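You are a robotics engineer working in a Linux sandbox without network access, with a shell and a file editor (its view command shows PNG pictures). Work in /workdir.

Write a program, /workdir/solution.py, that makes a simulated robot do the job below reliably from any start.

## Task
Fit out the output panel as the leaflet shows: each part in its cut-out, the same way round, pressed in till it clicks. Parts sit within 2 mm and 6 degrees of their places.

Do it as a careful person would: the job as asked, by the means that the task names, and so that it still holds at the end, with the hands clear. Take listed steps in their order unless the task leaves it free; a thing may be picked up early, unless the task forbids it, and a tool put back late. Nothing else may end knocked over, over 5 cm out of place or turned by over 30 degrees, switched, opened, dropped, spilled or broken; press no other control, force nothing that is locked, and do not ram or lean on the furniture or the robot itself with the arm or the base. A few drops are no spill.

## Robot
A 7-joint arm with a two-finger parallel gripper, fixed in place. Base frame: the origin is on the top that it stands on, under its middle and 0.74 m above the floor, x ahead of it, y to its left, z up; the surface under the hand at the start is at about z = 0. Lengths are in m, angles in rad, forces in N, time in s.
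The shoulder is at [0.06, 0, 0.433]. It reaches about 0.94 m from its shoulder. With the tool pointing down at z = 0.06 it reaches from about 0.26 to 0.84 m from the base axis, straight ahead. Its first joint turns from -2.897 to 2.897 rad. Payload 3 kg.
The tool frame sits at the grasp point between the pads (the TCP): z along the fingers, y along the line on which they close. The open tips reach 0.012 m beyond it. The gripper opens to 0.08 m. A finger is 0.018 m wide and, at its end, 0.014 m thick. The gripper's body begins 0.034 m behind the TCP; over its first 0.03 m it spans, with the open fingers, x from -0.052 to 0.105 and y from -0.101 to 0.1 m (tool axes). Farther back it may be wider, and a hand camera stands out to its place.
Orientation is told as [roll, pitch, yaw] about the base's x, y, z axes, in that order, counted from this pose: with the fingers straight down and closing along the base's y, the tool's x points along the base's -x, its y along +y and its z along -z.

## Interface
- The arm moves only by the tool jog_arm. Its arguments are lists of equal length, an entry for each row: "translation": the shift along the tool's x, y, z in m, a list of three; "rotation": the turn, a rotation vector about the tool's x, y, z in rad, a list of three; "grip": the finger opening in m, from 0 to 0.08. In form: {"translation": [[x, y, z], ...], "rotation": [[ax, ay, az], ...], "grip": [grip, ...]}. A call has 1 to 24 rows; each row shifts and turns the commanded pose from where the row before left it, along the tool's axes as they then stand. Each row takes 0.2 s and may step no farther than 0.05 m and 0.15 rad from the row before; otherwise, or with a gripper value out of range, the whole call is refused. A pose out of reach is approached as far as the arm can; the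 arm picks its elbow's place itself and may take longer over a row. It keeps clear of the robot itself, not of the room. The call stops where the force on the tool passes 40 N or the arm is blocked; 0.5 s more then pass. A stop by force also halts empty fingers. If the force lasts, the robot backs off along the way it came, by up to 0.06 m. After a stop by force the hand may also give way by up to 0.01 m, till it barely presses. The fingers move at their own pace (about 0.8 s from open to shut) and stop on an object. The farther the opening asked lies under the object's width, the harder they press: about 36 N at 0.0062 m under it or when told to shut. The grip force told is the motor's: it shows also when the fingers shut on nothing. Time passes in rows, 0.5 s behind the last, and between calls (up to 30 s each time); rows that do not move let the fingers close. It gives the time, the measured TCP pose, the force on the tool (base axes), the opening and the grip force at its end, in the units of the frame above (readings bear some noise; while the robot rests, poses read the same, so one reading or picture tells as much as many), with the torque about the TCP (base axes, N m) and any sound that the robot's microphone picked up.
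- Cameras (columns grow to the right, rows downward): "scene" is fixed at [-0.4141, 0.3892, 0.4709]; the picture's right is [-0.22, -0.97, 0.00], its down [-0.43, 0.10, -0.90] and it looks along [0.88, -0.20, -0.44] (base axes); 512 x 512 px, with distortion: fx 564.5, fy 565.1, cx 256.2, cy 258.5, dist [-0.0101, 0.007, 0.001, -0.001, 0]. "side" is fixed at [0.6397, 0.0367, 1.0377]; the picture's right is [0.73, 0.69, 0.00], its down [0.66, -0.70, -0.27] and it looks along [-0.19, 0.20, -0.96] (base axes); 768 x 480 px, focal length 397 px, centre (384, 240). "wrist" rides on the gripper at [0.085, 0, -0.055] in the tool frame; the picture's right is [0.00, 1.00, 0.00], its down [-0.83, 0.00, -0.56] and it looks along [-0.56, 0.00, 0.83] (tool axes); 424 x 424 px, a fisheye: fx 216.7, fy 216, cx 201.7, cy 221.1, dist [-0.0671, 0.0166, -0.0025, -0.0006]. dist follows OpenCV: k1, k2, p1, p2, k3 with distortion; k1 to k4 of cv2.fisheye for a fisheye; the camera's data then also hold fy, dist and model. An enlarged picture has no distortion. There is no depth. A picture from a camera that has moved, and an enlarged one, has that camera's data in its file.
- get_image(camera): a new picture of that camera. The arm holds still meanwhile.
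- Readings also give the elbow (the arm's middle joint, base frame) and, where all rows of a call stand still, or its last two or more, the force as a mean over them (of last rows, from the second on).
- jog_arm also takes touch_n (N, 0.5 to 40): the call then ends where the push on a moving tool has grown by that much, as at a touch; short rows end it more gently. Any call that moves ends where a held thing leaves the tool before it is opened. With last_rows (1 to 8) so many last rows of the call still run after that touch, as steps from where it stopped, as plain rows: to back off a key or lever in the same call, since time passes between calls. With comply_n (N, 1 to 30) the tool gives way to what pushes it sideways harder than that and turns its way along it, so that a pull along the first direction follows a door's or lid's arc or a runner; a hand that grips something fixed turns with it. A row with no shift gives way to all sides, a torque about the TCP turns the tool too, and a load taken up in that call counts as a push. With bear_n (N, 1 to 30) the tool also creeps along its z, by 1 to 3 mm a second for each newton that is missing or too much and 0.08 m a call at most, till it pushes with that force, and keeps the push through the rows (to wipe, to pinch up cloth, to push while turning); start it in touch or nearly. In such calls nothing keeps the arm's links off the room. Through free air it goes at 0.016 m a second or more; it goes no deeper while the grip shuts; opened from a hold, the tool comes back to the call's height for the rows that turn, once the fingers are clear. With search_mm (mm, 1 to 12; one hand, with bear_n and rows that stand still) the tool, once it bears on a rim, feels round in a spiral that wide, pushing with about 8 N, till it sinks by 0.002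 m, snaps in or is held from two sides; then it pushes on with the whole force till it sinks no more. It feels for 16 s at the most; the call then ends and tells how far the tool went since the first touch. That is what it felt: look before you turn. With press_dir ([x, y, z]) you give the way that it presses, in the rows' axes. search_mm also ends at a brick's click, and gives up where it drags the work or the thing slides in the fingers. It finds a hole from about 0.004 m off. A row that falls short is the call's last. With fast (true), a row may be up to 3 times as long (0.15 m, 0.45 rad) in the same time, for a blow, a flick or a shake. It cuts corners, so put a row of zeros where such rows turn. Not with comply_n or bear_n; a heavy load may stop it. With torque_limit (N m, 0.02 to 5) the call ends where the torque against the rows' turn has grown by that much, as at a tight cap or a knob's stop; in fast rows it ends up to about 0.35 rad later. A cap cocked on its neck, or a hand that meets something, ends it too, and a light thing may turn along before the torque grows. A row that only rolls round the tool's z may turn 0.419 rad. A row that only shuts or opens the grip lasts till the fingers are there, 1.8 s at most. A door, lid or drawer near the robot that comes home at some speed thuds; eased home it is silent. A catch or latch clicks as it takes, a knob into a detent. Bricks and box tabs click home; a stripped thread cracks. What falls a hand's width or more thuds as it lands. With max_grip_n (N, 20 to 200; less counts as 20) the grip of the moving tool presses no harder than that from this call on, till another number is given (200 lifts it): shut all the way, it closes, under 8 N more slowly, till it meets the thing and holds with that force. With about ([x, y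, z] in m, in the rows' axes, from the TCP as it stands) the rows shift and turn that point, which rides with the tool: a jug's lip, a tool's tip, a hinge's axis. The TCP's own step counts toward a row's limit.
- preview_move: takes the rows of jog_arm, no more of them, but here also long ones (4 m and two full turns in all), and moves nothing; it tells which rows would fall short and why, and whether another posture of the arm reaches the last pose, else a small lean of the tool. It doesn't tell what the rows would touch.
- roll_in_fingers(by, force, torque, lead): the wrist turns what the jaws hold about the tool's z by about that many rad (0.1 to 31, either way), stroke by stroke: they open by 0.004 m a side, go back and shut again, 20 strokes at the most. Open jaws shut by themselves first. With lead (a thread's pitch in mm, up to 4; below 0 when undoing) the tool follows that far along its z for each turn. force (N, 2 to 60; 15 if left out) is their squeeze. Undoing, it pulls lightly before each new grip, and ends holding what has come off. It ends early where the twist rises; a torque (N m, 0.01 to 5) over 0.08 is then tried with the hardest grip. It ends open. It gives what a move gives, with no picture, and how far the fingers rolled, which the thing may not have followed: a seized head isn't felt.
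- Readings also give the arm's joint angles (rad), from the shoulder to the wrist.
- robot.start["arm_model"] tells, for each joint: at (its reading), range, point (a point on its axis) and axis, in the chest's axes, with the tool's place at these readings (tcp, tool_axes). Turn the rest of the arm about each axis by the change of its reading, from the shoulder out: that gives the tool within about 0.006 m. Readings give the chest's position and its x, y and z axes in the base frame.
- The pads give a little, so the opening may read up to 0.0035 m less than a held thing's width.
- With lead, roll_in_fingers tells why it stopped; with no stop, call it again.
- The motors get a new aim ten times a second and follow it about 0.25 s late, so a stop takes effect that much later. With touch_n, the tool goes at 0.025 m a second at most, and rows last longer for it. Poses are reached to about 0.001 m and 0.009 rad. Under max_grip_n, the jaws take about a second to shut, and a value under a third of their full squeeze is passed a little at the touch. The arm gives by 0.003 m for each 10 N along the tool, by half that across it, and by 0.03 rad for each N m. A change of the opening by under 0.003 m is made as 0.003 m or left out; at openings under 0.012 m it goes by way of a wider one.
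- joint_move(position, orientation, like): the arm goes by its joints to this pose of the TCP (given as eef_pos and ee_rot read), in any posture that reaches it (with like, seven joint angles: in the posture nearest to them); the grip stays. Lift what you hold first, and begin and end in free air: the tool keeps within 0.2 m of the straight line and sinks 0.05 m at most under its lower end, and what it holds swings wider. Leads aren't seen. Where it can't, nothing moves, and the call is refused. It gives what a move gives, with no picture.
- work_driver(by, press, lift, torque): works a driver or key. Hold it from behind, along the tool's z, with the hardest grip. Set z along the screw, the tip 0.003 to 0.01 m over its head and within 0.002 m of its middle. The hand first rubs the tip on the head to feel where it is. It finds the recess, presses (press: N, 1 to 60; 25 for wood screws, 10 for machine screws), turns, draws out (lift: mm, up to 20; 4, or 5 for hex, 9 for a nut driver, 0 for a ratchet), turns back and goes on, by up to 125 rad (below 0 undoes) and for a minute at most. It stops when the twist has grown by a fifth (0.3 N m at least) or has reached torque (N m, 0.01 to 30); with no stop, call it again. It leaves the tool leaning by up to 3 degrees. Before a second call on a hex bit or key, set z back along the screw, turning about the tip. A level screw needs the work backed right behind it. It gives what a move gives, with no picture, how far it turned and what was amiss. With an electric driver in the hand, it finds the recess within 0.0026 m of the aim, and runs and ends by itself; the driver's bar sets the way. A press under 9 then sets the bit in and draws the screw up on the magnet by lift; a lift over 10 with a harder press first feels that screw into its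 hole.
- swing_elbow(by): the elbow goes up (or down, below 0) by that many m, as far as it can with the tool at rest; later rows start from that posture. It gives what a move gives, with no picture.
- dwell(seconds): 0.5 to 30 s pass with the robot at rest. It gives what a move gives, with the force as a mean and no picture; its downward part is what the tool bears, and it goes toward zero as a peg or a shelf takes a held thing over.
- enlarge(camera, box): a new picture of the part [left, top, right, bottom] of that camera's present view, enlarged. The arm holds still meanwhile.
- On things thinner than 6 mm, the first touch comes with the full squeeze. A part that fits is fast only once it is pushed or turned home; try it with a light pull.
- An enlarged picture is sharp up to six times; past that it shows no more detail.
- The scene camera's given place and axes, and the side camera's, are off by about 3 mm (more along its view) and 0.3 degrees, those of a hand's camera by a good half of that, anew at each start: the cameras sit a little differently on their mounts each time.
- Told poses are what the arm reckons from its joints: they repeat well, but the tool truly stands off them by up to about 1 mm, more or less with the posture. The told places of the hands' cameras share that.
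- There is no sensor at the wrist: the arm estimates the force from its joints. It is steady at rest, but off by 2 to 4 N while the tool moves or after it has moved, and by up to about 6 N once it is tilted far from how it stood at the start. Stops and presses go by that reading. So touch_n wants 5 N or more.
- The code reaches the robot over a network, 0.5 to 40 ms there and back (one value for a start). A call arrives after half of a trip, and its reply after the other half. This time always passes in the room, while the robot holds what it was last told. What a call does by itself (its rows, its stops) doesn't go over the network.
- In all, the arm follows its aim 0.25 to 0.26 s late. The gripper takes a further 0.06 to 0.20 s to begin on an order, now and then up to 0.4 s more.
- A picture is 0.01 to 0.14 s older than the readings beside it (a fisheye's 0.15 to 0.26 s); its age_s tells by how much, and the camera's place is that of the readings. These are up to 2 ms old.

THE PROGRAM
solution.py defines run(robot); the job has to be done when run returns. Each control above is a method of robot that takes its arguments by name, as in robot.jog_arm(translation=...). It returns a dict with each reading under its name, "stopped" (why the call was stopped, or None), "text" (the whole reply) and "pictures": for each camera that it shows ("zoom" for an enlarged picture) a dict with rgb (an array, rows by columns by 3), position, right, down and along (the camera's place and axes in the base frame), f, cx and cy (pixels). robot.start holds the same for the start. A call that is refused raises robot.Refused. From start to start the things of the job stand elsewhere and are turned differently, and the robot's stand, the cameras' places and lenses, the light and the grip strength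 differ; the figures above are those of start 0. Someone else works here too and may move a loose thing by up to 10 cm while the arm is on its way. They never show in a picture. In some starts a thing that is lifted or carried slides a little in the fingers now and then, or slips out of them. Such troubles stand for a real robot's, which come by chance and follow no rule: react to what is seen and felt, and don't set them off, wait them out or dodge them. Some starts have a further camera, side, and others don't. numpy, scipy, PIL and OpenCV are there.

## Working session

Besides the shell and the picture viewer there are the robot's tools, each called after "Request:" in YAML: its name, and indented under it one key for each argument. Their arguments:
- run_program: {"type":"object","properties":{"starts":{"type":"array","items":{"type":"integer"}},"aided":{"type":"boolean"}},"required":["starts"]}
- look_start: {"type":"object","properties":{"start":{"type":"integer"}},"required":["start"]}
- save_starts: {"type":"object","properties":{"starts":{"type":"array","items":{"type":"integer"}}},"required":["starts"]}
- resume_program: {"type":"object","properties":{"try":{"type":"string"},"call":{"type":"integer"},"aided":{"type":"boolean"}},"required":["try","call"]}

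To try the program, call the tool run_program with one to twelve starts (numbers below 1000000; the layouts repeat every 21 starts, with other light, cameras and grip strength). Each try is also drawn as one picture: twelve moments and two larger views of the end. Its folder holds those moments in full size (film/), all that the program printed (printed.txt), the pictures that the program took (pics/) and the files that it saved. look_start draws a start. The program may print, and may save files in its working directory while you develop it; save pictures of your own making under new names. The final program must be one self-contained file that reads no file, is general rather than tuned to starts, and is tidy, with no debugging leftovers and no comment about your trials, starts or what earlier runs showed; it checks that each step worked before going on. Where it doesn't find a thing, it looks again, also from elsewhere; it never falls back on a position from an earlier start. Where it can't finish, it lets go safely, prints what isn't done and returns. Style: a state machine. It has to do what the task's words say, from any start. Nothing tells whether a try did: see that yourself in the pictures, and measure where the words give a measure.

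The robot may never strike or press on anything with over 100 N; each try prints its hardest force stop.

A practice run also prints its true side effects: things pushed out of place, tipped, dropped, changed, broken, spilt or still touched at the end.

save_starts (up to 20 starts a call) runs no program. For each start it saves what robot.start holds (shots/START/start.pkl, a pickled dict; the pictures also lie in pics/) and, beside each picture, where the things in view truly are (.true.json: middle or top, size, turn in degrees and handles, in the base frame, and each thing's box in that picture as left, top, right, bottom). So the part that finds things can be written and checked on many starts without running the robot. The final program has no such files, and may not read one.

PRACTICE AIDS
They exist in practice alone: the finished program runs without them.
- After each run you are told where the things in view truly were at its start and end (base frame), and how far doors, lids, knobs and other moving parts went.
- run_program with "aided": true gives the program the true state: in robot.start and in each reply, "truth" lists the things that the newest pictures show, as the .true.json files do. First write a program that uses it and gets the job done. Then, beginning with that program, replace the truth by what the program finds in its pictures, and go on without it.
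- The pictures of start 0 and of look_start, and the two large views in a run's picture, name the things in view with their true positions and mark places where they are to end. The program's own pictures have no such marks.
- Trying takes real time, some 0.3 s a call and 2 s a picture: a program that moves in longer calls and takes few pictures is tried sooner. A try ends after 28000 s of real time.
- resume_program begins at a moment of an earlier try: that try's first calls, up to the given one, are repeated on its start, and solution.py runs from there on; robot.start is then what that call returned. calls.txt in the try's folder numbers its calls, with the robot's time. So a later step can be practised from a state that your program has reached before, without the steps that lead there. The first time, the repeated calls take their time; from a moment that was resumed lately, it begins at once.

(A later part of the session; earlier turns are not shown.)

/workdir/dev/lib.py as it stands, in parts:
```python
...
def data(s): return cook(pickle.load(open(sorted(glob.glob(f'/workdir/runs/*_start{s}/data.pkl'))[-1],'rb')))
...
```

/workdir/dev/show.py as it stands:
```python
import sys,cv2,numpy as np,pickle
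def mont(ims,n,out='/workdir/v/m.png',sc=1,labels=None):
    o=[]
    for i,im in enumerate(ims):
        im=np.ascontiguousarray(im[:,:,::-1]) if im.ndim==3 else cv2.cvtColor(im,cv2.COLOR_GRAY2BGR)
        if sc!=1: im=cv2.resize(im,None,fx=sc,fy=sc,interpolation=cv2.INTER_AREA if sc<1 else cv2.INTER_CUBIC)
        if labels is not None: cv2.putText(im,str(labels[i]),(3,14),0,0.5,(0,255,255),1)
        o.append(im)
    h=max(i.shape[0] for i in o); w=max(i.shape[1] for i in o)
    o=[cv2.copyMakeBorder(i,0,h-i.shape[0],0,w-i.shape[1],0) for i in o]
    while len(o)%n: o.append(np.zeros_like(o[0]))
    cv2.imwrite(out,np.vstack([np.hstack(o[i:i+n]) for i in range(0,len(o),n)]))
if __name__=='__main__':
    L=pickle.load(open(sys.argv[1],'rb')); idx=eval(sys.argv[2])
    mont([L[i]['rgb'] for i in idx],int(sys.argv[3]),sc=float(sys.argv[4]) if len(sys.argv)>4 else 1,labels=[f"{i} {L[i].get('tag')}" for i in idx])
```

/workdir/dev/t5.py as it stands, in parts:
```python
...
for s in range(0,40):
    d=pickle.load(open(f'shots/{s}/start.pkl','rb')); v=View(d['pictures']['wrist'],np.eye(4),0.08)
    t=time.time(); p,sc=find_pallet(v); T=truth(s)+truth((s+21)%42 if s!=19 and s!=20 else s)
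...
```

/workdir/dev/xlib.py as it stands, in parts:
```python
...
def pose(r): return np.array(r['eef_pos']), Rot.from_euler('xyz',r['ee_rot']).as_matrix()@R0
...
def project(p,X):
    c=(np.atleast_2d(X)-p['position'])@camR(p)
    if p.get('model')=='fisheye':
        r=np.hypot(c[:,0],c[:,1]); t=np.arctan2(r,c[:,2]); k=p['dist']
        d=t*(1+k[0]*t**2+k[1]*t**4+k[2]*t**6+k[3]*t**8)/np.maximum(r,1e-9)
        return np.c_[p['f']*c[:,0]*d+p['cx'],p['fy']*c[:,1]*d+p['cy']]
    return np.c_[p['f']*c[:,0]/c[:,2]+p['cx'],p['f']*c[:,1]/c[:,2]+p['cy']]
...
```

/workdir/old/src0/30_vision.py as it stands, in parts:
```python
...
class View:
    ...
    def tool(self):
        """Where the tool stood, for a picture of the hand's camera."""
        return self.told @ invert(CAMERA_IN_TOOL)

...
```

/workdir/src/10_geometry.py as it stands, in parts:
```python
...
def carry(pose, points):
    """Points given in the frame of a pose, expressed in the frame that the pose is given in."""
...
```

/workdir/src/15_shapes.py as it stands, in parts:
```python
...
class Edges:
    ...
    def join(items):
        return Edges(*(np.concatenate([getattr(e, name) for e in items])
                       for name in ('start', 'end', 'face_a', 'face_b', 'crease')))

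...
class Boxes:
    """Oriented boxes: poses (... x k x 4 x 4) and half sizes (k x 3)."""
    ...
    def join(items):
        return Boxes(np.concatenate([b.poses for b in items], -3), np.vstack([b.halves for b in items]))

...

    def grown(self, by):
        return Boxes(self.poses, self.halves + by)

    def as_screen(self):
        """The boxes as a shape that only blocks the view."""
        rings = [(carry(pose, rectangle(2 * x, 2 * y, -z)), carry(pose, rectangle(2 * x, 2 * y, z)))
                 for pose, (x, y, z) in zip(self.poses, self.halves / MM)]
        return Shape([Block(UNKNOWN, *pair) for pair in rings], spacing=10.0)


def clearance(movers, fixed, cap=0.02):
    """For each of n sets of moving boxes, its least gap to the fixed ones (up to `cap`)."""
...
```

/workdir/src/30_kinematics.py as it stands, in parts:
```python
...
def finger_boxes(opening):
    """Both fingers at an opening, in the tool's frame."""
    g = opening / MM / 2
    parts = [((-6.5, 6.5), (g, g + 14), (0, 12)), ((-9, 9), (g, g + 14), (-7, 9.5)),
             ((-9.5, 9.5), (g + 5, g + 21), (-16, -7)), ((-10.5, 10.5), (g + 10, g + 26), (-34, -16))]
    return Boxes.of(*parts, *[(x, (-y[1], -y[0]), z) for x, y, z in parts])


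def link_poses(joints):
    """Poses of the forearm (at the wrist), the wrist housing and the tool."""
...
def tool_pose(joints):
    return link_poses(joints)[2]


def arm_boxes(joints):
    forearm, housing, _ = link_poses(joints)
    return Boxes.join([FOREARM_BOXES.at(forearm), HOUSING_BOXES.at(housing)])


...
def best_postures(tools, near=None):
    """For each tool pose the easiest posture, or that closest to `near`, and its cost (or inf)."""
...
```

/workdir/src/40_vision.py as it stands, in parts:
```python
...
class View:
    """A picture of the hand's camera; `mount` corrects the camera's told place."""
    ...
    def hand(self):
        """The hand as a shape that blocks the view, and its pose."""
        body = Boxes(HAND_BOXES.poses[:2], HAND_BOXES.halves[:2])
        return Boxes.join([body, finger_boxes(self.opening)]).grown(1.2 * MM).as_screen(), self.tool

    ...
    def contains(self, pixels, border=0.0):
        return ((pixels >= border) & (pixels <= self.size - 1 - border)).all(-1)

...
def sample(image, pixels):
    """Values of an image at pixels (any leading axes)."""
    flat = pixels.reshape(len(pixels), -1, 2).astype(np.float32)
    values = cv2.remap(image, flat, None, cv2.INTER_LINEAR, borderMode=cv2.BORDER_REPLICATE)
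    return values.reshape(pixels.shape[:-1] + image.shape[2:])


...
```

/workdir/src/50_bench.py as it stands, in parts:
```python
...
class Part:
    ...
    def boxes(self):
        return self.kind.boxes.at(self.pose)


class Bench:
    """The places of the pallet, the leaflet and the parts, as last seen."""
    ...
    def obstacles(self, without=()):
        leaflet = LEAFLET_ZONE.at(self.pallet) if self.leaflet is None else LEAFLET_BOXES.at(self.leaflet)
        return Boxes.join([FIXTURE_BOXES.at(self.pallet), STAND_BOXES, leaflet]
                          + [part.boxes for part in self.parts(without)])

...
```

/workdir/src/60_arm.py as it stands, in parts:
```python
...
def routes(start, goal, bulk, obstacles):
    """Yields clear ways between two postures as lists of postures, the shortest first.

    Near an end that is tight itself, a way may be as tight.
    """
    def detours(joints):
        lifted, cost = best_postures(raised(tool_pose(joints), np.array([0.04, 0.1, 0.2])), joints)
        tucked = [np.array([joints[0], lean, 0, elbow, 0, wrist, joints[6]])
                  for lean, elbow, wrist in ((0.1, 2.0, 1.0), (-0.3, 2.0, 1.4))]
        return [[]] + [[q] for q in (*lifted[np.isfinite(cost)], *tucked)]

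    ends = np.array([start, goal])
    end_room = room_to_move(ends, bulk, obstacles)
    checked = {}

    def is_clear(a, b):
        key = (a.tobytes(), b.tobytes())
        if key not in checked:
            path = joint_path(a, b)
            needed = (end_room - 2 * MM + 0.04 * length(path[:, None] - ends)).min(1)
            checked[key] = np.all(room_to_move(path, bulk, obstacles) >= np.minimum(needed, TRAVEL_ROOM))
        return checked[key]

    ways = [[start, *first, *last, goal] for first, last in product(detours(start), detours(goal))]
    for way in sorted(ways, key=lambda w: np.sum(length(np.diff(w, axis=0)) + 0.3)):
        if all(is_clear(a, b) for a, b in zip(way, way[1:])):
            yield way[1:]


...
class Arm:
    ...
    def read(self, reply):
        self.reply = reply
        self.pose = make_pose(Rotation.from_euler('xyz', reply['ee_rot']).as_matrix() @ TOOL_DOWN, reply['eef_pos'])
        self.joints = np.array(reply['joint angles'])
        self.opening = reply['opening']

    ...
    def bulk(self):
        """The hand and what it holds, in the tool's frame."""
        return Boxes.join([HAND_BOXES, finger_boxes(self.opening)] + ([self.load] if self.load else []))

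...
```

View /workdir/v/m.png

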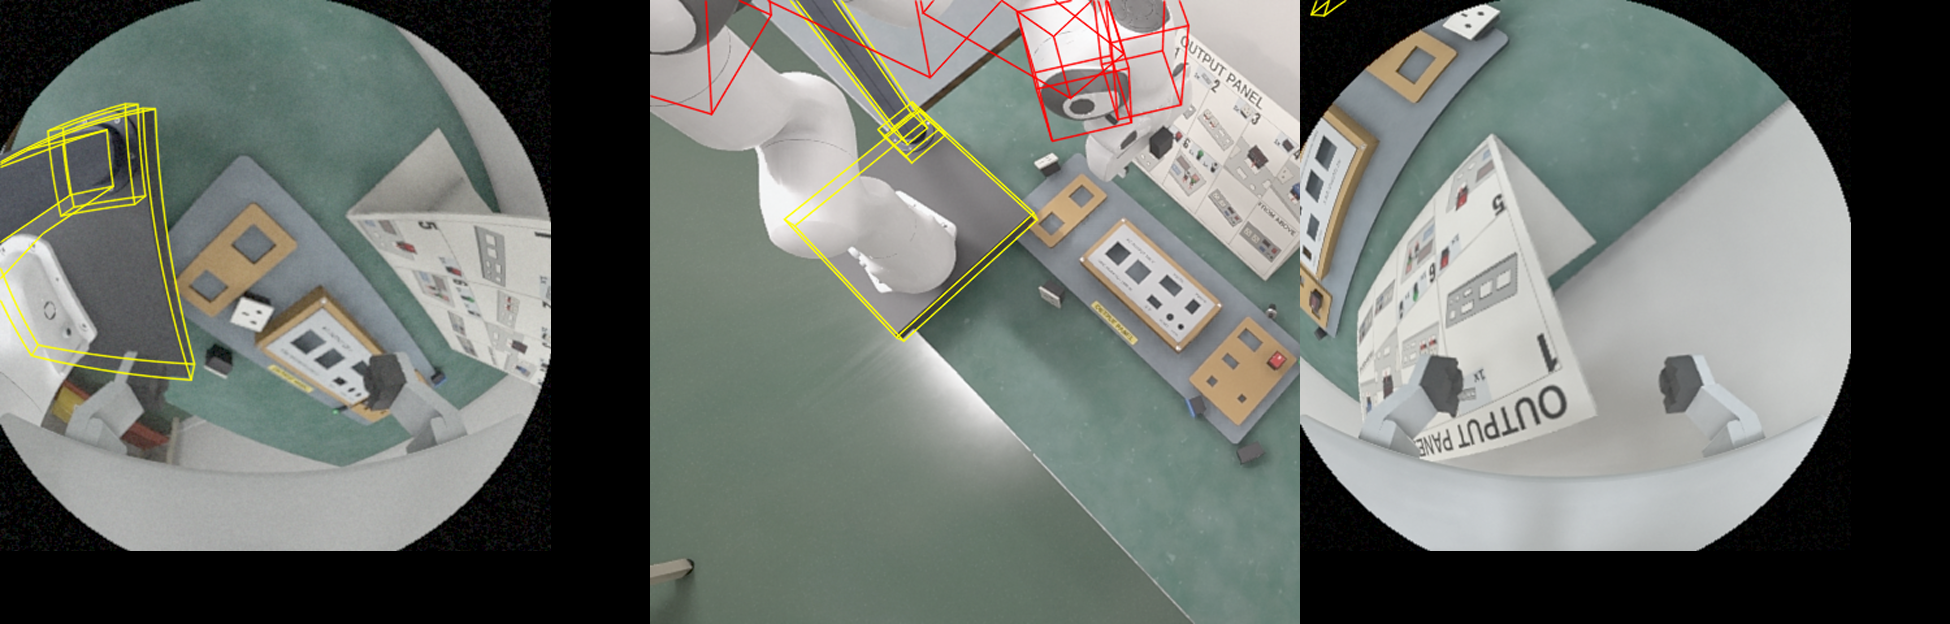

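Request:
run_program:
  starts: [5,10,11,13,14,15,16,17,18,19,20]
  aided: true

```text
start 5: the program ran to its end; ended at 2 s after 3 calls; force stops 0; side effects: none; picture: runs/011_start5/film.png
truly, at the start (base frame, m): mains outlet middle [0.196, 0.249, 0.021], turned -40.0 degrees; mains outlet middle [0.077, 0.308, 0.028], turned 156.0 degrees; volt meter middle [0.324, 0.561, 0.027], turned -41.0 degrees; charging module middle [0.298, 0.736, 0.024], turned 142.0 degrees; rocker switch middle [0.353, 0.7, 0.031], turned 45.0 degrees; reset breaker middle [0.419, 0.692, 0.024], turned -147.0 degrees; pilot lamp middle [0.383, 0.503, 0.022], turned 17.0 degrees; output panel middle [0.187, 0.456, 0.042], turned 45.0 degrees; panel leaflet middle [0.007, 0.651, 0.133], turned 49.0 degrees; output panel pallet middle [0.187, 0.456, 0.023], turned 45.0 degrees
truly, at the end (base frame, m): mains outlet middle [0.196, 0.249, 0.021], turned -40.0 degrees; mains outlet middle [0.077, 0.308, 0.028], turned 156.0 degrees; volt meter middle [0.324, 0.561, 0.027], turned -41.0 degrees; charging module middle [0.298, 0.736, 0.024], turned 142.0 degrees; rocker switch middle [0.353, 0.7, 0.031], turned 45.0 degrees; reset breaker middle [0.419, 0.692, 0.024], turned -147.0 degrees; pilot lamp middle [0.383, 0.503, 0.022], turned 17.0 degrees
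pallet 0.6512272 0.8106042448107391
leaflet 0.0
cal 0.0 [0. 0. 0.] [ 0.185  0.456 -0.   ]
7 [0, 0, 0, 0, 0, 0, 0] 4.516499996185303

start 10: the program ran to its end; ended at 158 s after 135 calls; force stops 0; side effects: none; picture: runs/011_start10/film.png
truly, at the start (base frame, m): mains outlet middle [0.189, 0.403, 0.028], turned -152.0 degrees; mains outlet middle [0.234, 0.179, 0.028], turned -100.0 degrees; volt meter middle [0.71, 0.422, 0.022], turned 89.0 degrees; charging module middle [0.665, 0.174, 0.024], turned 147.0 degrees; rocker switch middle [0.818, 0.266, 0.015], turned -1.0 degrees; reset breaker middle [0.807, 0.16, 0.01], turned -53.0 degrees; pilot lamp middle [0.63, 0.257, 0.022], turned 166.0 degrees; output panel middle [0.455, 0.29, 0.042], turned 0.0 degrees; output panel pallet middle [0.455, 0.29, 0.023], turned 0.0 degrees; panel leaflet middle [0.434, 0.562, 0.133], turned 2.0 degrees
truly, at the end (base frame, m): mains outlet middle [0.189, 0.403, 0.028], turned -152.0 degrees; mains outlet middle [0.234, 0.179, 0.028], turned -100.0 degrees; volt meter middle [0.71, 0.422, 0.022], turned 89.0 degrees; charging module middle [0.665, 0.174, 0.024], turned 147.0 degrees; rocker switch middle [0.818, 0.266, 0.015], turned -1.0 degrees; reset breaker middle [0.807, 0.16, 0.01], turned -53.0 degrees; pilot lamp middle [0.63, 0.257, 0.022], turned 166.0 degrees; output panel middle [0.455, 0.29, 0.042], turned 0.0 degrees; output panel pallet middle [0.455, 0.29, 0.023], turned 0.0 degrees; panel leaflet middle [0.434, 0.562, 0.133], turned 2.0 degrees
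pallet 0.69362175 0.8369487937944808
leaflet 0.6667516731007942
cal 0.8990047465723342 [-0.691  0.229  1.442] [0.454 0.29  0.   ]
7 [3, 3, 3, 3, 3, 3, 3] 134.38753986358643

start 11: the program ran to its end; ended at 149 s after 130 calls; force stops 0; side effects: none; picture: runs/011_start11/film.png
truly, at the start (base frame, m): mains outlet middle [0.237, 0.282, 0.028], turned 92.0 degrees; mains outlet middle [0.21, 0.174, 0.028], turned 80.0 degrees; volt meter middle [0.64, 0.405, 0.027], turned -39.0 degrees; charging module middle [0.57, 0.227, 0.024], turned -11.0 degrees; rocker switch middle [0.63, 0.143, 0.015], turned -93.0 degrees; reset breaker middle [0.561, 0.279, 0.024], turned -164.0 degrees; pilot lamp middle [0.712, 0.172, 0.021], turned -170.0 degrees; output panel middle [0.405, 0.29, 0.042], turned 0.0 degrees; output panel pallet middle [0.405, 0.29, 0.023], turned 0.0 degrees; panel leaflet middle [0.355, 0.54, 0.133], turned 0.0 degrees
truly, at the end (base frame, m): mains outlet middle [0.237, 0.282, 0.028], turned 92.0 degrees; mains outlet middle [0.21, 0.174, 0.028], turned 80.0 degrees; volt meter middle [0.64, 0.405, 0.027], turned -39.0 degrees; charging module middle [0.57, 0.227, 0.024], turned -11.0 degrees; rocker switch middle [0.63, 0.143, 0.015], turned -93.0 degrees; reset breaker middle [0.561, 0.279, 0.024], turned -164.0 degrees; pilot lamp middle [0.712, 0.172, 0.021], turned -170.0 degrees; output panel middle [0.405, 0.29, 0.042], turned 0.0 degrees; output panel pallet middle [0.405, 0.29, 0.023], turned 0.0 degrees
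pallet 0.5887443 0.8195588600148558
leaflet 0.5601862145617469
cal 0.773472374735607 [-0.078 -3.035 -0.252] [0.404 0.29  0.001]
7 [3, 3, 3, 3, 3, 3, 3] 128.3083336353302

start 13: the program ran to its end; ended at 149 s after 132 calls; force stops 0; side effects: none; picture: runs/011_start13/film.png
truly, at the start (base frame, m): mains outlet middle [0.302, -0.086, 0.028], turned 27.0 degrees; mains outlet middle [0.123, -0.189, 0.028], turned -113.0 degrees; volt meter middle [0.143, -0.57, 0.027], turned -97.0 degrees; charging module middle [0.206, -0.757, 0.015], turned -180.0 degrees; rocker switch middle [0.346, -0.76, 0.02], turned -90.0 degrees; reset breaker middle [0.079, -0.675, 0.01], turned 178.0 degrees; pilot lamp middle [0.112, -0.698, 0.015], turned -16.0 degrees; output panel middle [0.24, -0.405, 0.042], turned -90.0 degrees; output panel pallet middle [0.24, -0.405, 0.023], turned -90.0 degrees; panel leaflet middle [0.494, -0.415, 0.133], turned -85.0 degrees
truly, at the end (base frame, m): mains outlet middle [0.302, -0.086, 0.028], turned 27.0 degrees; mains outlet middle [0.123, -0.189, 0.028], turned -113.0 degrees; volt meter middle [0.143, -0.57, 0.027], turned -97.0 degrees; charging module middle [0.206, -0.757, 0.015], turned -180.0 degrees; rocker switch middle [0.346, -0.76, 0.02], turned -90.0 degrees; reset breaker middle [0.079, -0.675, 0.01], turned 178.0 degrees; pilot lamp middle [0.112, -0.698, 0.015], turned -16.0 degrees; output panel middle [0.24, -0.405, 0.042], turned -90.0 degrees; output panel pallet middle [0.24, -0.405, 0.023], turned -90.0 degrees
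pallet 0.7229862 0.8690168009730755
leaflet 0.6123609377809827
cal 0.8956347844355304 [-0.772 -0.75   0.15 ] [ 0.24  -0.405  0.   ]
7 [3, 3, 3, 3, 3, 3, 3] 128.6085433959961

start 14: the program ran to its end; ended at 146 s after 135 calls; force stops 0; side effects: none; picture: runs/011_start14/film.png
truly, at the start (base frame, m): mains outlet middle [0.233, 0.338, 0.021], turned 22.0 degrees; mains outlet middle [0.306, 0.071, 0.028], turned 77.0 degrees; volt meter middle [0.73, 0.245, 0.027], turned 0.0 degrees; charging module middle [0.747, 0.072, 0.023], turned -2.0 degrees; rocker switch middle [0.768, 0.329, 0.017], turned 88.0 degrees; reset breaker middle [0.805, 0.079, 0.024], turned -55.0 degrees; pilot lamp middle [0.874, 0.195, 0.008], turned -177.0 degrees; output panel middle [0.505, 0.19, 0.042], turned 0.0 degrees; output panel pallet middle [0.505, 0.19, 0.023], turned 0.0 degrees
truly, at the end (base frame, m): mains outlet middle [0.233, 0.338, 0.021], turned 22.0 degrees; mains outlet middle [0.306, 0.071, 0.028], turned 77.0 degrees; volt meter middle [0.73, 0.245, 0.027], turned 0.0 degrees; charging module middle [0.747, 0.072, 0.023], turned -2.0 degrees; rocker switch middle [0.768, 0.329, 0.017], turned 88.0 degrees; reset breaker middle [0.805, 0.079, 0.024], turned -55.0 degrees; pilot lamp middle [0.874, 0.195, 0.008], turned -177.0 degrees; output panel middle [0.505, 0.19, 0.042], turned 0.0 degrees; output panel pallet middle [0.505, 0.19, 0.023], turned 0.0 degrees; panel leaflet middle [0.522, 0.432, 0.133], turned 0.0 degrees
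pallet 0.67351913 0.7565685632286356
leaflet 0.7430434433682443
cal 0.8380211158297493 [0.565 0.07  0.381] [ 0.505  0.189 -0.001]
7 [3, 3, 3, 3, 3, 3, 3] 129.15954518318176

start 15: the program ran to its end; ended at 151 s after 133 calls; force stops 0; side effects: none; picture: runs/011_start15/film.png
truly, at the start (base frame, m): mains outlet middle [0.155, 0.335, 0.028], turned 0.0 degrees; mains outlet middle [0.191, 0.44, 0.021], turned -113.0 degrees; volt meter middle [0.63, 0.345, 0.027], turned 0.0 degrees; charging module middle [0.768, 0.271, 0.015], turned 66.0 degrees; rocker switch middle [0.678, 0.178, 0.026], turned 179.0 degrees; reset breaker middle [0.638, 0.395, 0.024], turned -97.0 degrees; pilot lamp middle [0.576, 0.126, 0.008], turned -82.0 degrees; output panel middle [0.405, 0.29, 0.042], turned 0.0 degrees; panel leaflet middle [0.453, 0.563, 0.133], turned -2.0 degrees; output panel pallet middle [0.405, 0.29, 0.023], turned 0.0 degrees
truly, at the end (base frame, m): mains outlet middle [0.155, 0.335, 0.028], turned 0.0 degrees; mains outlet middle [0.191, 0.44, 0.021], turned -113.0 degrees; volt meter middle [0.63, 0.345, 0.027], turned 0.0 degrees; charging module middle [0.768, 0.271, 0.015], turned 66.0 degrees; rocker switch middle [0.678, 0.178, 0.026], turned 179.0 degrees; reset breaker middle [0.638, 0.395, 0.024], turned -97.0 degrees; pilot lamp middle [0.576, 0.126, 0.008], turned -82.0 degrees; output panel middle [0.405, 0.29, 0.042], turned 0.0 degrees; output panel pallet middle [0.405, 0.29, 0.023], turned 0.0 degrees
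pallet 0.5787086 0.8494252433839424
leaflet 0.84621536431456
cal 0.8912512360974871 [-0.038 -0.121 -1.008] [ 0.406  0.289 -0.001]
7 [3, 3, 3, 3, 3, 3, 3] 131.74381947517395

start 16: the program ran to its end; ended at 132 s after 109 calls; force stops 0; side effects: none; picture: runs/011_start16/film.png
truly, at the start (base frame, m): mains outlet middle [0.299, 0.199, 0.028], turned -106.0 degrees; mains outlet middle [0.247, -0.006, 0.028], turned 60.0 degrees; volt meter middle [0.619, -0.202, 0.027], turned -45.0 degrees; charging module middle [0.551, -0.417, 0.015], turned -58.0 degrees; rocker switch middle [0.687, -0.337, 0.017], turned -69.0 degrees; reset breaker middle [0.681, -0.192, 0.024], turned -145.0 degrees; pilot lamp middle [0.484, -0.251, 0.022], turned -171.0 degrees; output panel middle [0.421, -0.081, 0.042], turned -45.0 degrees; output panel pallet middle [0.421, -0.081, 0.023], turned -45.0 degrees; panel leaflet middle [0.628, 0.072, 0.133], turned -49.0 degrees
truly, at the end (base frame, m): mains outlet middle [0.299, 0.199, 0.028], turned -106.0 degrees; mains outlet middle [0.247, -0.006, 0.028], turned 60.0 degrees; volt meter middle [0.619, -0.202, 0.027], turned -45.0 degrees; charging module middle [0.551, -0.417, 0.015], turned -58.0 degrees; rocker switch middle [0.687, -0.337, 0.017], turned -69.0 degrees; reset breaker middle [0.681, -0.192, 0.024], turned -145.0 degrees; pilot lamp middle [0.484, -0.251, 0.022], turned -171.0 degrees; output panel middle [0.421, -0.081, 0.042], turned -45.0 degrees; output panel pallet middle [0.421, -0.081, 0.023], turned -45.0 degrees; panel leaflet middle [0.628, 0.072, 0.133], turned -49.0 degrees
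pallet 0.70327103 0.8069868602667023
leaflet 0.6963954876286611
cal 0.8854146644716289 [ 1.076 -2.301 -3.794] [ 0.421 -0.082  0.   ]
7 [3, 3, 3, 3, 3, 3, 3] 112.37058162689209

start 17: the program ran to its end; ended at 145 s after 130 calls; force stops 0; side effects: none; picture: runs/011_start17/film.png
truly, at the start (base frame, m): mains outlet middle [0.055, 0.335, 0.028], turned 0.0 degrees; mains outlet middle [0.073, 0.408, 0.028], turned -157.0 degrees; volt meter middle [0.675, 0.337, 0.014], turned -116.0 degrees; charging module middle [0.59, 0.435, 0.015], turned -169.0 degrees; rocker switch middle [0.646, 0.158, 0.019], turned -62.0 degrees; reset breaker middle [0.569, 0.159, 0.016], turned -6.0 degrees; pilot lamp middle [0.665, 0.276, 0.008], turned -133.0 degrees; panel leaflet middle [0.262, 0.568, 0.133], turned -3.0 degrees; output panel middle [0.305, 0.29, 0.042], turned 0.0 degrees; output panel pallet middle [0.305, 0.29, 0.023], turned 0.0 degrees
truly, at the end (base frame, m): mains outlet middle [0.055, 0.335, 0.028], turned 0.0 degrees; mains outlet middle [0.073, 0.408, 0.028], turned -157.0 degrees; volt meter middle [0.675, 0.337, 0.014], turned -116.0 degrees; charging module middle [0.59, 0.435, 0.015], turned -169.0 degrees; rocker switch middle [0.646, 0.158, 0.019], turned -62.0 degrees; reset breaker middle [0.569, 0.159, 0.016], turned -6.0 degrees; pilot lamp middle [0.665, 0.276, 0.008], turned -133.0 degrees; output panel middle [0.305, 0.29, 0.042], turned 0.0 degrees; output panel pallet middle [0.305, 0.29, 0.023], turned 0.0 degrees
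pallet 0.60367703 0.8214775869004338
leaflet 0.7076585358068027
cal 0.9165273625948137 [-0.34  -0.324  0.727] [0.305 0.289 0.   ]
7 [3, 3, 3, 3, 3, 3, 3] 126.39689683914185

start 18: the program ran to its end; ended at 152 s after 134 calls; force stops 0; side effects: none; picture: runs/011_start18/film.png
truly, at the start (base frame, m): mains outlet middle [0.332, 0.098, 0.028], turned 85.0 degrees; mains outlet middle [0.17, 0.217, 0.028], turned -143.0 degrees; volt meter middle [0.856, 0.034, 0.024], turned -20.0 degrees; charging module middle [0.869, 0.208, 0.015], turned 116.0 degrees; rocker switch middle [0.795, 0.195, 0.031], turned 0.0 degrees; reset breaker middle [0.759, 0.244, 0.024], turned -105.0 degrees; pilot lamp middle [0.839, 0.106, 0.022], turned 141.0 degrees
truly, at the end (base frame, m): mains outlet middle [0.332, 0.098, 0.028], turned 85.0 degrees; mains outlet middle [0.17, 0.217, 0.028], turned -143.0 degrees; volt meter middle [0.856, 0.034, 0.024], turned -20.0 degrees; charging module middle [0.869, 0.208, 0.015], turned 116.0 degrees; rocker switch middle [0.795, 0.195, 0.031], turned 0.0 degrees; reset breaker middle [0.759, 0.244, 0.024], turned -105.0 degrees; pilot lamp middle [0.839, 0.106, 0.022], turned 141.0 degrees; output panel middle [0.505, 0.14, 0.042], turned 0.0 degrees; output panel pallet middle [0.505, 0.14, 0.023], turned 0.0 degrees; panel leaflet middle [0.536, 0.381, 0.133], turned 0.0 degrees
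pallet 0.6718647 0.7724792656512879
leaflet 0.6078354763750454
cal 0.9456992452799742 [ 0.768  0.793 -2.529] [ 0.505  0.14  -0.001]
7 [3, 3, 3, 3, 3, 3, 3] 132.2046558856964

start 19: the program ran to its end; ended at 154 s after 133 calls; force stops 0; side effects: none; picture: runs/011_start19/film.png
truly, at the start (base frame, m): mains outlet middle [0.223, 0.257, 0.028], turned 150.0 degrees; mains outlet middle [0.188, 0.171, 0.028], turned -59.0 degrees; volt meter middle [0.773, 0.258, 0.014], turned -74.0 degrees; charging module middle [0.666, 0.174, 0.023], turned -173.0 degrees; rocker switch middle [0.731, 0.427, 0.017], turned 87.0 degrees; reset breaker middle [0.758, 0.35, 0.01], turned -29.0 degrees; pilot lamp middle [0.565, 0.158, 0.008], turned 82.0 degrees; output panel middle [0.405, 0.29, 0.042], turned 0.0 degrees; output panel pallet middle [0.405, 0.29, 0.023], turned 0.0 degrees
truly, at the end (base frame, m): mains outlet middle [0.223, 0.257, 0.028], turned 150.0 degrees; mains outlet middle [0.188, 0.171, 0.028], turned -59.0 degrees; volt meter middle [0.773, 0.258, 0.014], turned -74.0 degrees; charging module middle [0.666, 0.174, 0.023], turned -173.0 degrees; rocker switch middle [0.731, 0.427, 0.017], turned 87.0 degrees; reset breaker middle [0.758, 0.35, 0.01], turned -29.0 degrees; pilot lamp middle [0.565, 0.158, 0.008], turned 82.0 degrees; output panel middle [0.405, 0.29, 0.042], turned 0.0 degrees; output panel pallet middle [0.405, 0.29, 0.023], turned 0.0 degrees; panel leaflet middle [0.407, 0.566, 0.133], turned -3.0 degrees
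pallet 0.5412838 0.676701571657361
leaflet 0.6520762685031595
cal 0.971447617581848 [-0.569 -1.111 -0.045] [0.405 0.29  0.   ]
7 [3, 3, 3, 3, 3, 3, 3] 135.19610929489136

start 20: the program ran to its end; ended at 158 s after 132 calls; force stops 0; side effects: none; picture: runs/011_start20/film.png
truly, at the start (base frame, m): mains outlet middle [0.11, 0.401, 0.028], turned -128.0 degrees; mains outlet middle [0.213, 0.191, 0.028], turned -62.0 degrees; volt meter middle [0.566, 0.193, 0.027], turned -42.0 degrees; charging module middle [0.628, 0.404, 0.024], turned 9.0 degrees; rocker switch middle [0.571, 0.283, 0.026], turned -180.0 degrees; reset breaker middle [0.687, 0.42, 0.017], turned -27.0 degrees; pilot lamp middle [0.789, 0.187, 0.008], turned 164.0 degrees; output panel middle [0.405, 0.29, 0.042], turned 0.0 degrees; output panel pallet middle [0.405, 0.29, 0.023], turned 0.0 degrees; panel leaflet middle [0.381, 0.558, 0.133], turned -2.0 degrees
truly, at the end (base frame, m): mains outlet middle [0.11, 0.401, 0.028], turned -128.0 degrees; mains outlet middle [0.213, 0.191, 0.028], turned -62.0 degrees; volt meter middle [0.566, 0.193, 0.027], turned -42.0 degrees; charging module middle [0.628, 0.404, 0.024], turned 9.0 degrees; rocker switch middle [0.571, 0.283, 0.026], turned -180.0 degrees; reset breaker middle [0.687, 0.42, 0.017], turned -27.0 degrees; pilot lamp middle [0.789, 0.187, 0.008], turned 164.0 degrees; output panel middle [0.405, 0.29, 0.042], turned 0.0 degrees; output panel pallet middle [0.405, 0.29, 0.023], turned 0.0 degrees
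pallet 0.72209823 0.8279242450747982
leaflet 0.5714670494960093
cal 0.9271191096912117 [ 0.522 -0.427  1.804] [0.405 0.29  0.001]
7 [3, 3, 3, 3, 3, 3, 3] 137.4099395275116
```

```bash
cd /workdir && cat runs/011_start5/calls.txt | cut -c1-300; cat > dev/t8.py <<'E'
from lib import *
D=data(5); v=D['over']; print(v.tool)
q0=np.array([0.845,-0.853,1.288,2.761,1.026,1.009,1.279]); q,c=best_postures(v.tool[None],q0); print(q,c)
b=Bench(D['pallet']); O=b.obstacles(); bulk=Boxes.join([HAND_BOXES,finger_boxes(0)])
for qq in (q0,q[0]):
  for nm,A in (('arm',arm_boxes(qq[None])),('hand',bulk.at(tool_pose(qq[None])))):
    for i in range(len(A.halves)):
        for j in range(len(O.halves)):
            c=clearance(Boxes(A.poses[:,i:i+1],A.halves[i:i+1]),Boxes(O.poses[j:j+1],O.halves[j:j+1]),0.1)[0]
            if c<0.015: print(nm,i,j,c,A.poses[0,i,:3,3])
print(link_poses(q0)[0])
E
python3 dev/t8.py
```

```text
1 1.1 s jog_arm
2 2.2 s dwell
3 2.2 s get_image
[[-1.     0.001 -0.002 -0.09 ]
 [ 0.001  1.     0.004  0.323]
 [ 0.002  0.004 -1.     0.38 ]
 [ 0.     0.     0.     1.   ]]
[[ 0.892 -1.041  1.027  2.668  0.869  1.32   1.307]] [1.695]
arm 0 14 -0.03563164038779291 [-0.201  0.213  0.521]
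arm 1 14 0.0013187972550060116 [-0.209  0.016  0.642]
arm 4 14 -0.0010775318803026511 [-0.113  0.245  0.49 ]
hand 7 15 0.013494948023640534 [-0.09   0.331  0.282]
hand 8 15 0.012879837355664697 [-0.09   0.337  0.294]
arm 0 14 -0.04015262891003897 [-0.2    0.202  0.602]
arm 4 14 -0.0027542180822961756 [-0.111  0.243  0.587]
[[-0.154 -0.958  0.243 -0.115]
 [-0.51   0.287  0.811  0.239]
 [-0.846  0.001 -0.533  0.49 ]
 [ 0.     0.     0.     1.   ]]
```

View /workdir/runs/011_start5/film.png

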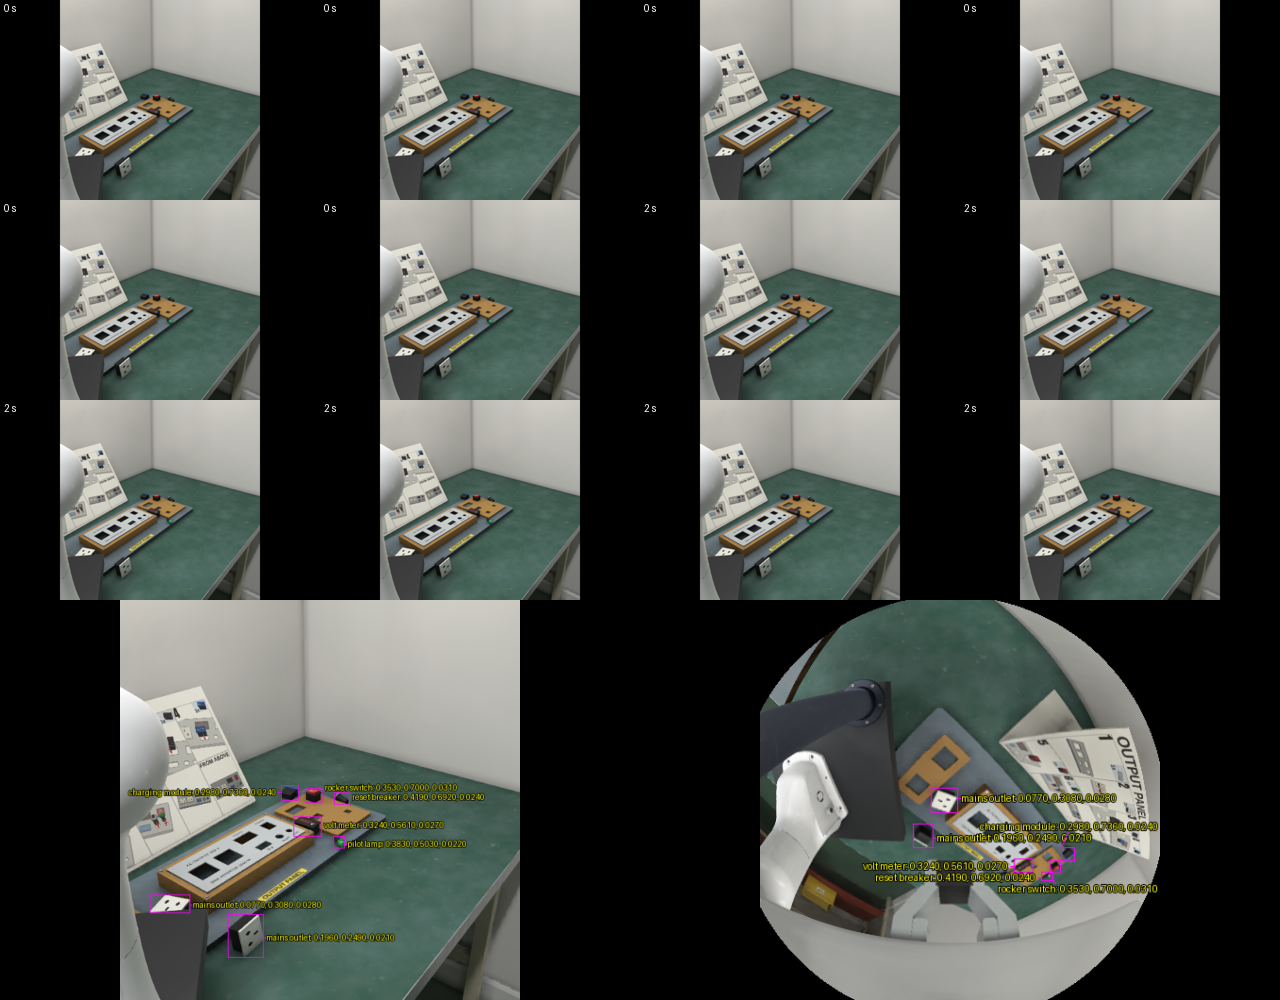

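```bash
cd /workdir && cat > dev/t8.py <<'E'
from lib import *
ims=[]
for s in range(40):
    d=pickle.load(open(f'shots/{s}/start.pkl','rb'))
    for c,p in d['pictures'].items():
        v=View(p,np.eye(4),0.08); P=np.array([[-0.16,0.17,z] for z in np.arange(0.1,1.3,0.1)]); u=v.project(P); ok=v.contains(u)&((P-v.eye)@v.pose[:3,2]>0.05)
        if ok[4:].any():
            im=v.rgb.copy()
            for k in np.flatnonzero(ok): cv2.putText(im,f'{P[k,2]:.1f}',tuple(u[k].astype(int)),0,0.4,(255,255,0),1)
            print(s,c,P[ok,2].max()); ims.append((P[ok,2].max(),im[:,:512]))
ims.sort(key=lambda x:-x[0])
mont([i for _,i in ims[:6]],3)
E
python3 dev/t8.py
```

```text
12 side 0.5
16 scene 0.9
17 side 0.5
28 scene 0.5
33 side 0.5
36 scene 0.5
```

View /workdir/v/m.png

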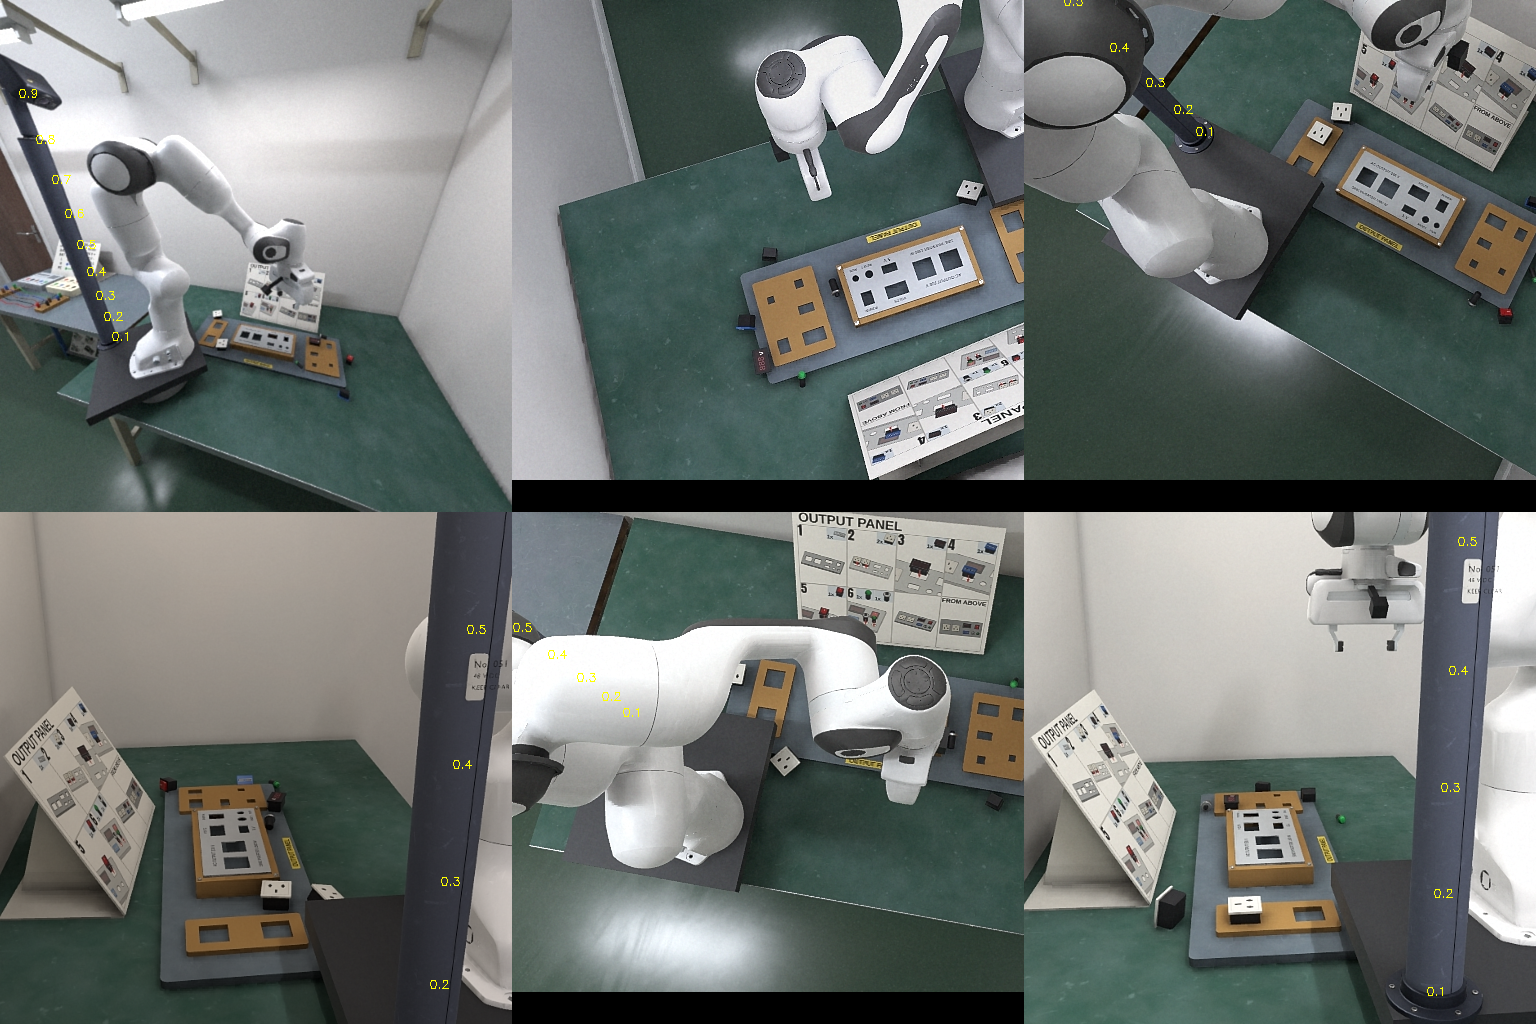

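```bash
cd /workdir && python3 - <<'E'
p='src/15_shapes.py'; s=open(p).read()
s=s.replace("""    def grown(self, by):""","""    def only(self, which):
        return Boxes(self.poses[..., which, :, :], self.halves[which])

    def grown(self, by):""")
open(p,'w').write(s)
p='src/40_vision.py'; s=open(p).read()
s=s.replace("""        body = Boxes(HAND_BOXES.poses[:2], HAND_BOXES.halves[:2])
        return Boxes.join([body, finger_boxes(self.opening)]).grown(1.2 * MM).as_screen(), self.tool""","""        boxes = Boxes.join([HAND_BOXES.only([0]), finger_boxes(self.opening)])
        return boxes.grown(1.2 * MM).as_screen(), self.tool""")
open(p,'w').write(s)
p='src/60_arm.py'; s=open(p).read()
s=s.replace("""    ends = np.array([start, goal])
""","""    obstacles = obstacles.only([clearance(arm_boxes(start[None]), obstacles.only([i]))[0] > 0
                                for i in range(len(obstacles.halves))])
    ends = np.array([start, goal])
""").replace("Near an end that is tight itself, a way may be as tight.","Near an end that is tight itself a way may be as tight, and it may leave a box that the arm's\n    own coarse boxes overlap at the outset.")
open(p,'w').write(s)
E
cat > dev/t9.py <<'E'
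from lib import *
ims=[]
for s in list(range(1,22)):
    if s in(5,12): continue
    D=data(s)
    for v in D['above']:
        g=np.stack(np.meshgrid(np.arange(105,205,0.22),np.arange(95,48,-0.22)),-1); P=carry(D['leaflet']@LEAFLET_LEAN,np.dstack([g,np.zeros(g.shape[:2])])*MM)
        ims.append(sample(v.rgb,v.project(P)))
mont(ims,4)
E
python3 dev/t9.py
```

```text
(no output)
```

Request:
run_program:
  starts: [5]
  aided: true

```text
start 5: the program ran to its end; ended at 11 s after 249 calls; force stops 0; side effects: none; picture: runs/012_start5/film.png
truly, at the start (base frame, m): mains outlet middle [0.196, 0.249, 0.021], turned -40.0 degrees; mains outlet middle [0.077, 0.308, 0.028], turned 156.0 degrees; volt meter middle [0.324, 0.561, 0.027], turned -41.0 degrees; charging module middle [0.298, 0.736, 0.024], turned 142.0 degrees; rocker switch middle [0.353, 0.7, 0.031], turned 45.0 degrees; reset breaker middle [0.419, 0.692, 0.024], turned -147.0 degrees; pilot lamp middle [0.383, 0.503, 0.022], turned 17.0 degrees; output panel middle [0.187, 0.456, 0.042], turned 45.0 degrees; panel leaflet middle [0.007, 0.651, 0.133], turned 49.0 degrees; output panel pallet middle [0.187, 0.456, 0.023], turned 45.0 degrees
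truly, at the end (base frame, m): mains outlet middle [0.196, 0.249, 0.021], turned -40.0 degrees; mains outlet middle [0.077, 0.308, 0.028], turned 156.0 degrees; volt meter middle [0.324, 0.561, 0.027], turned -41.0 degrees; charging module middle [0.298, 0.736, 0.024], turned 142.0 degrees; rocker switch middle [0.353, 0.7, 0.031], turned 45.0 degrees; reset breaker middle [0.419, 0.692, 0.024], turned -147.0 degrees; pilot lamp middle [0.383, 0.503, 0.022], turned 17.0 degrees
pallet 0.65069145 0.8171348716911914
leaflet 0.0
cal 0.0 [0. 0. 0.] [ 0.185  0.456 -0.   ]
7 [0, 0, 0, 0, 0, 0, 0] 147.2639684677124
```

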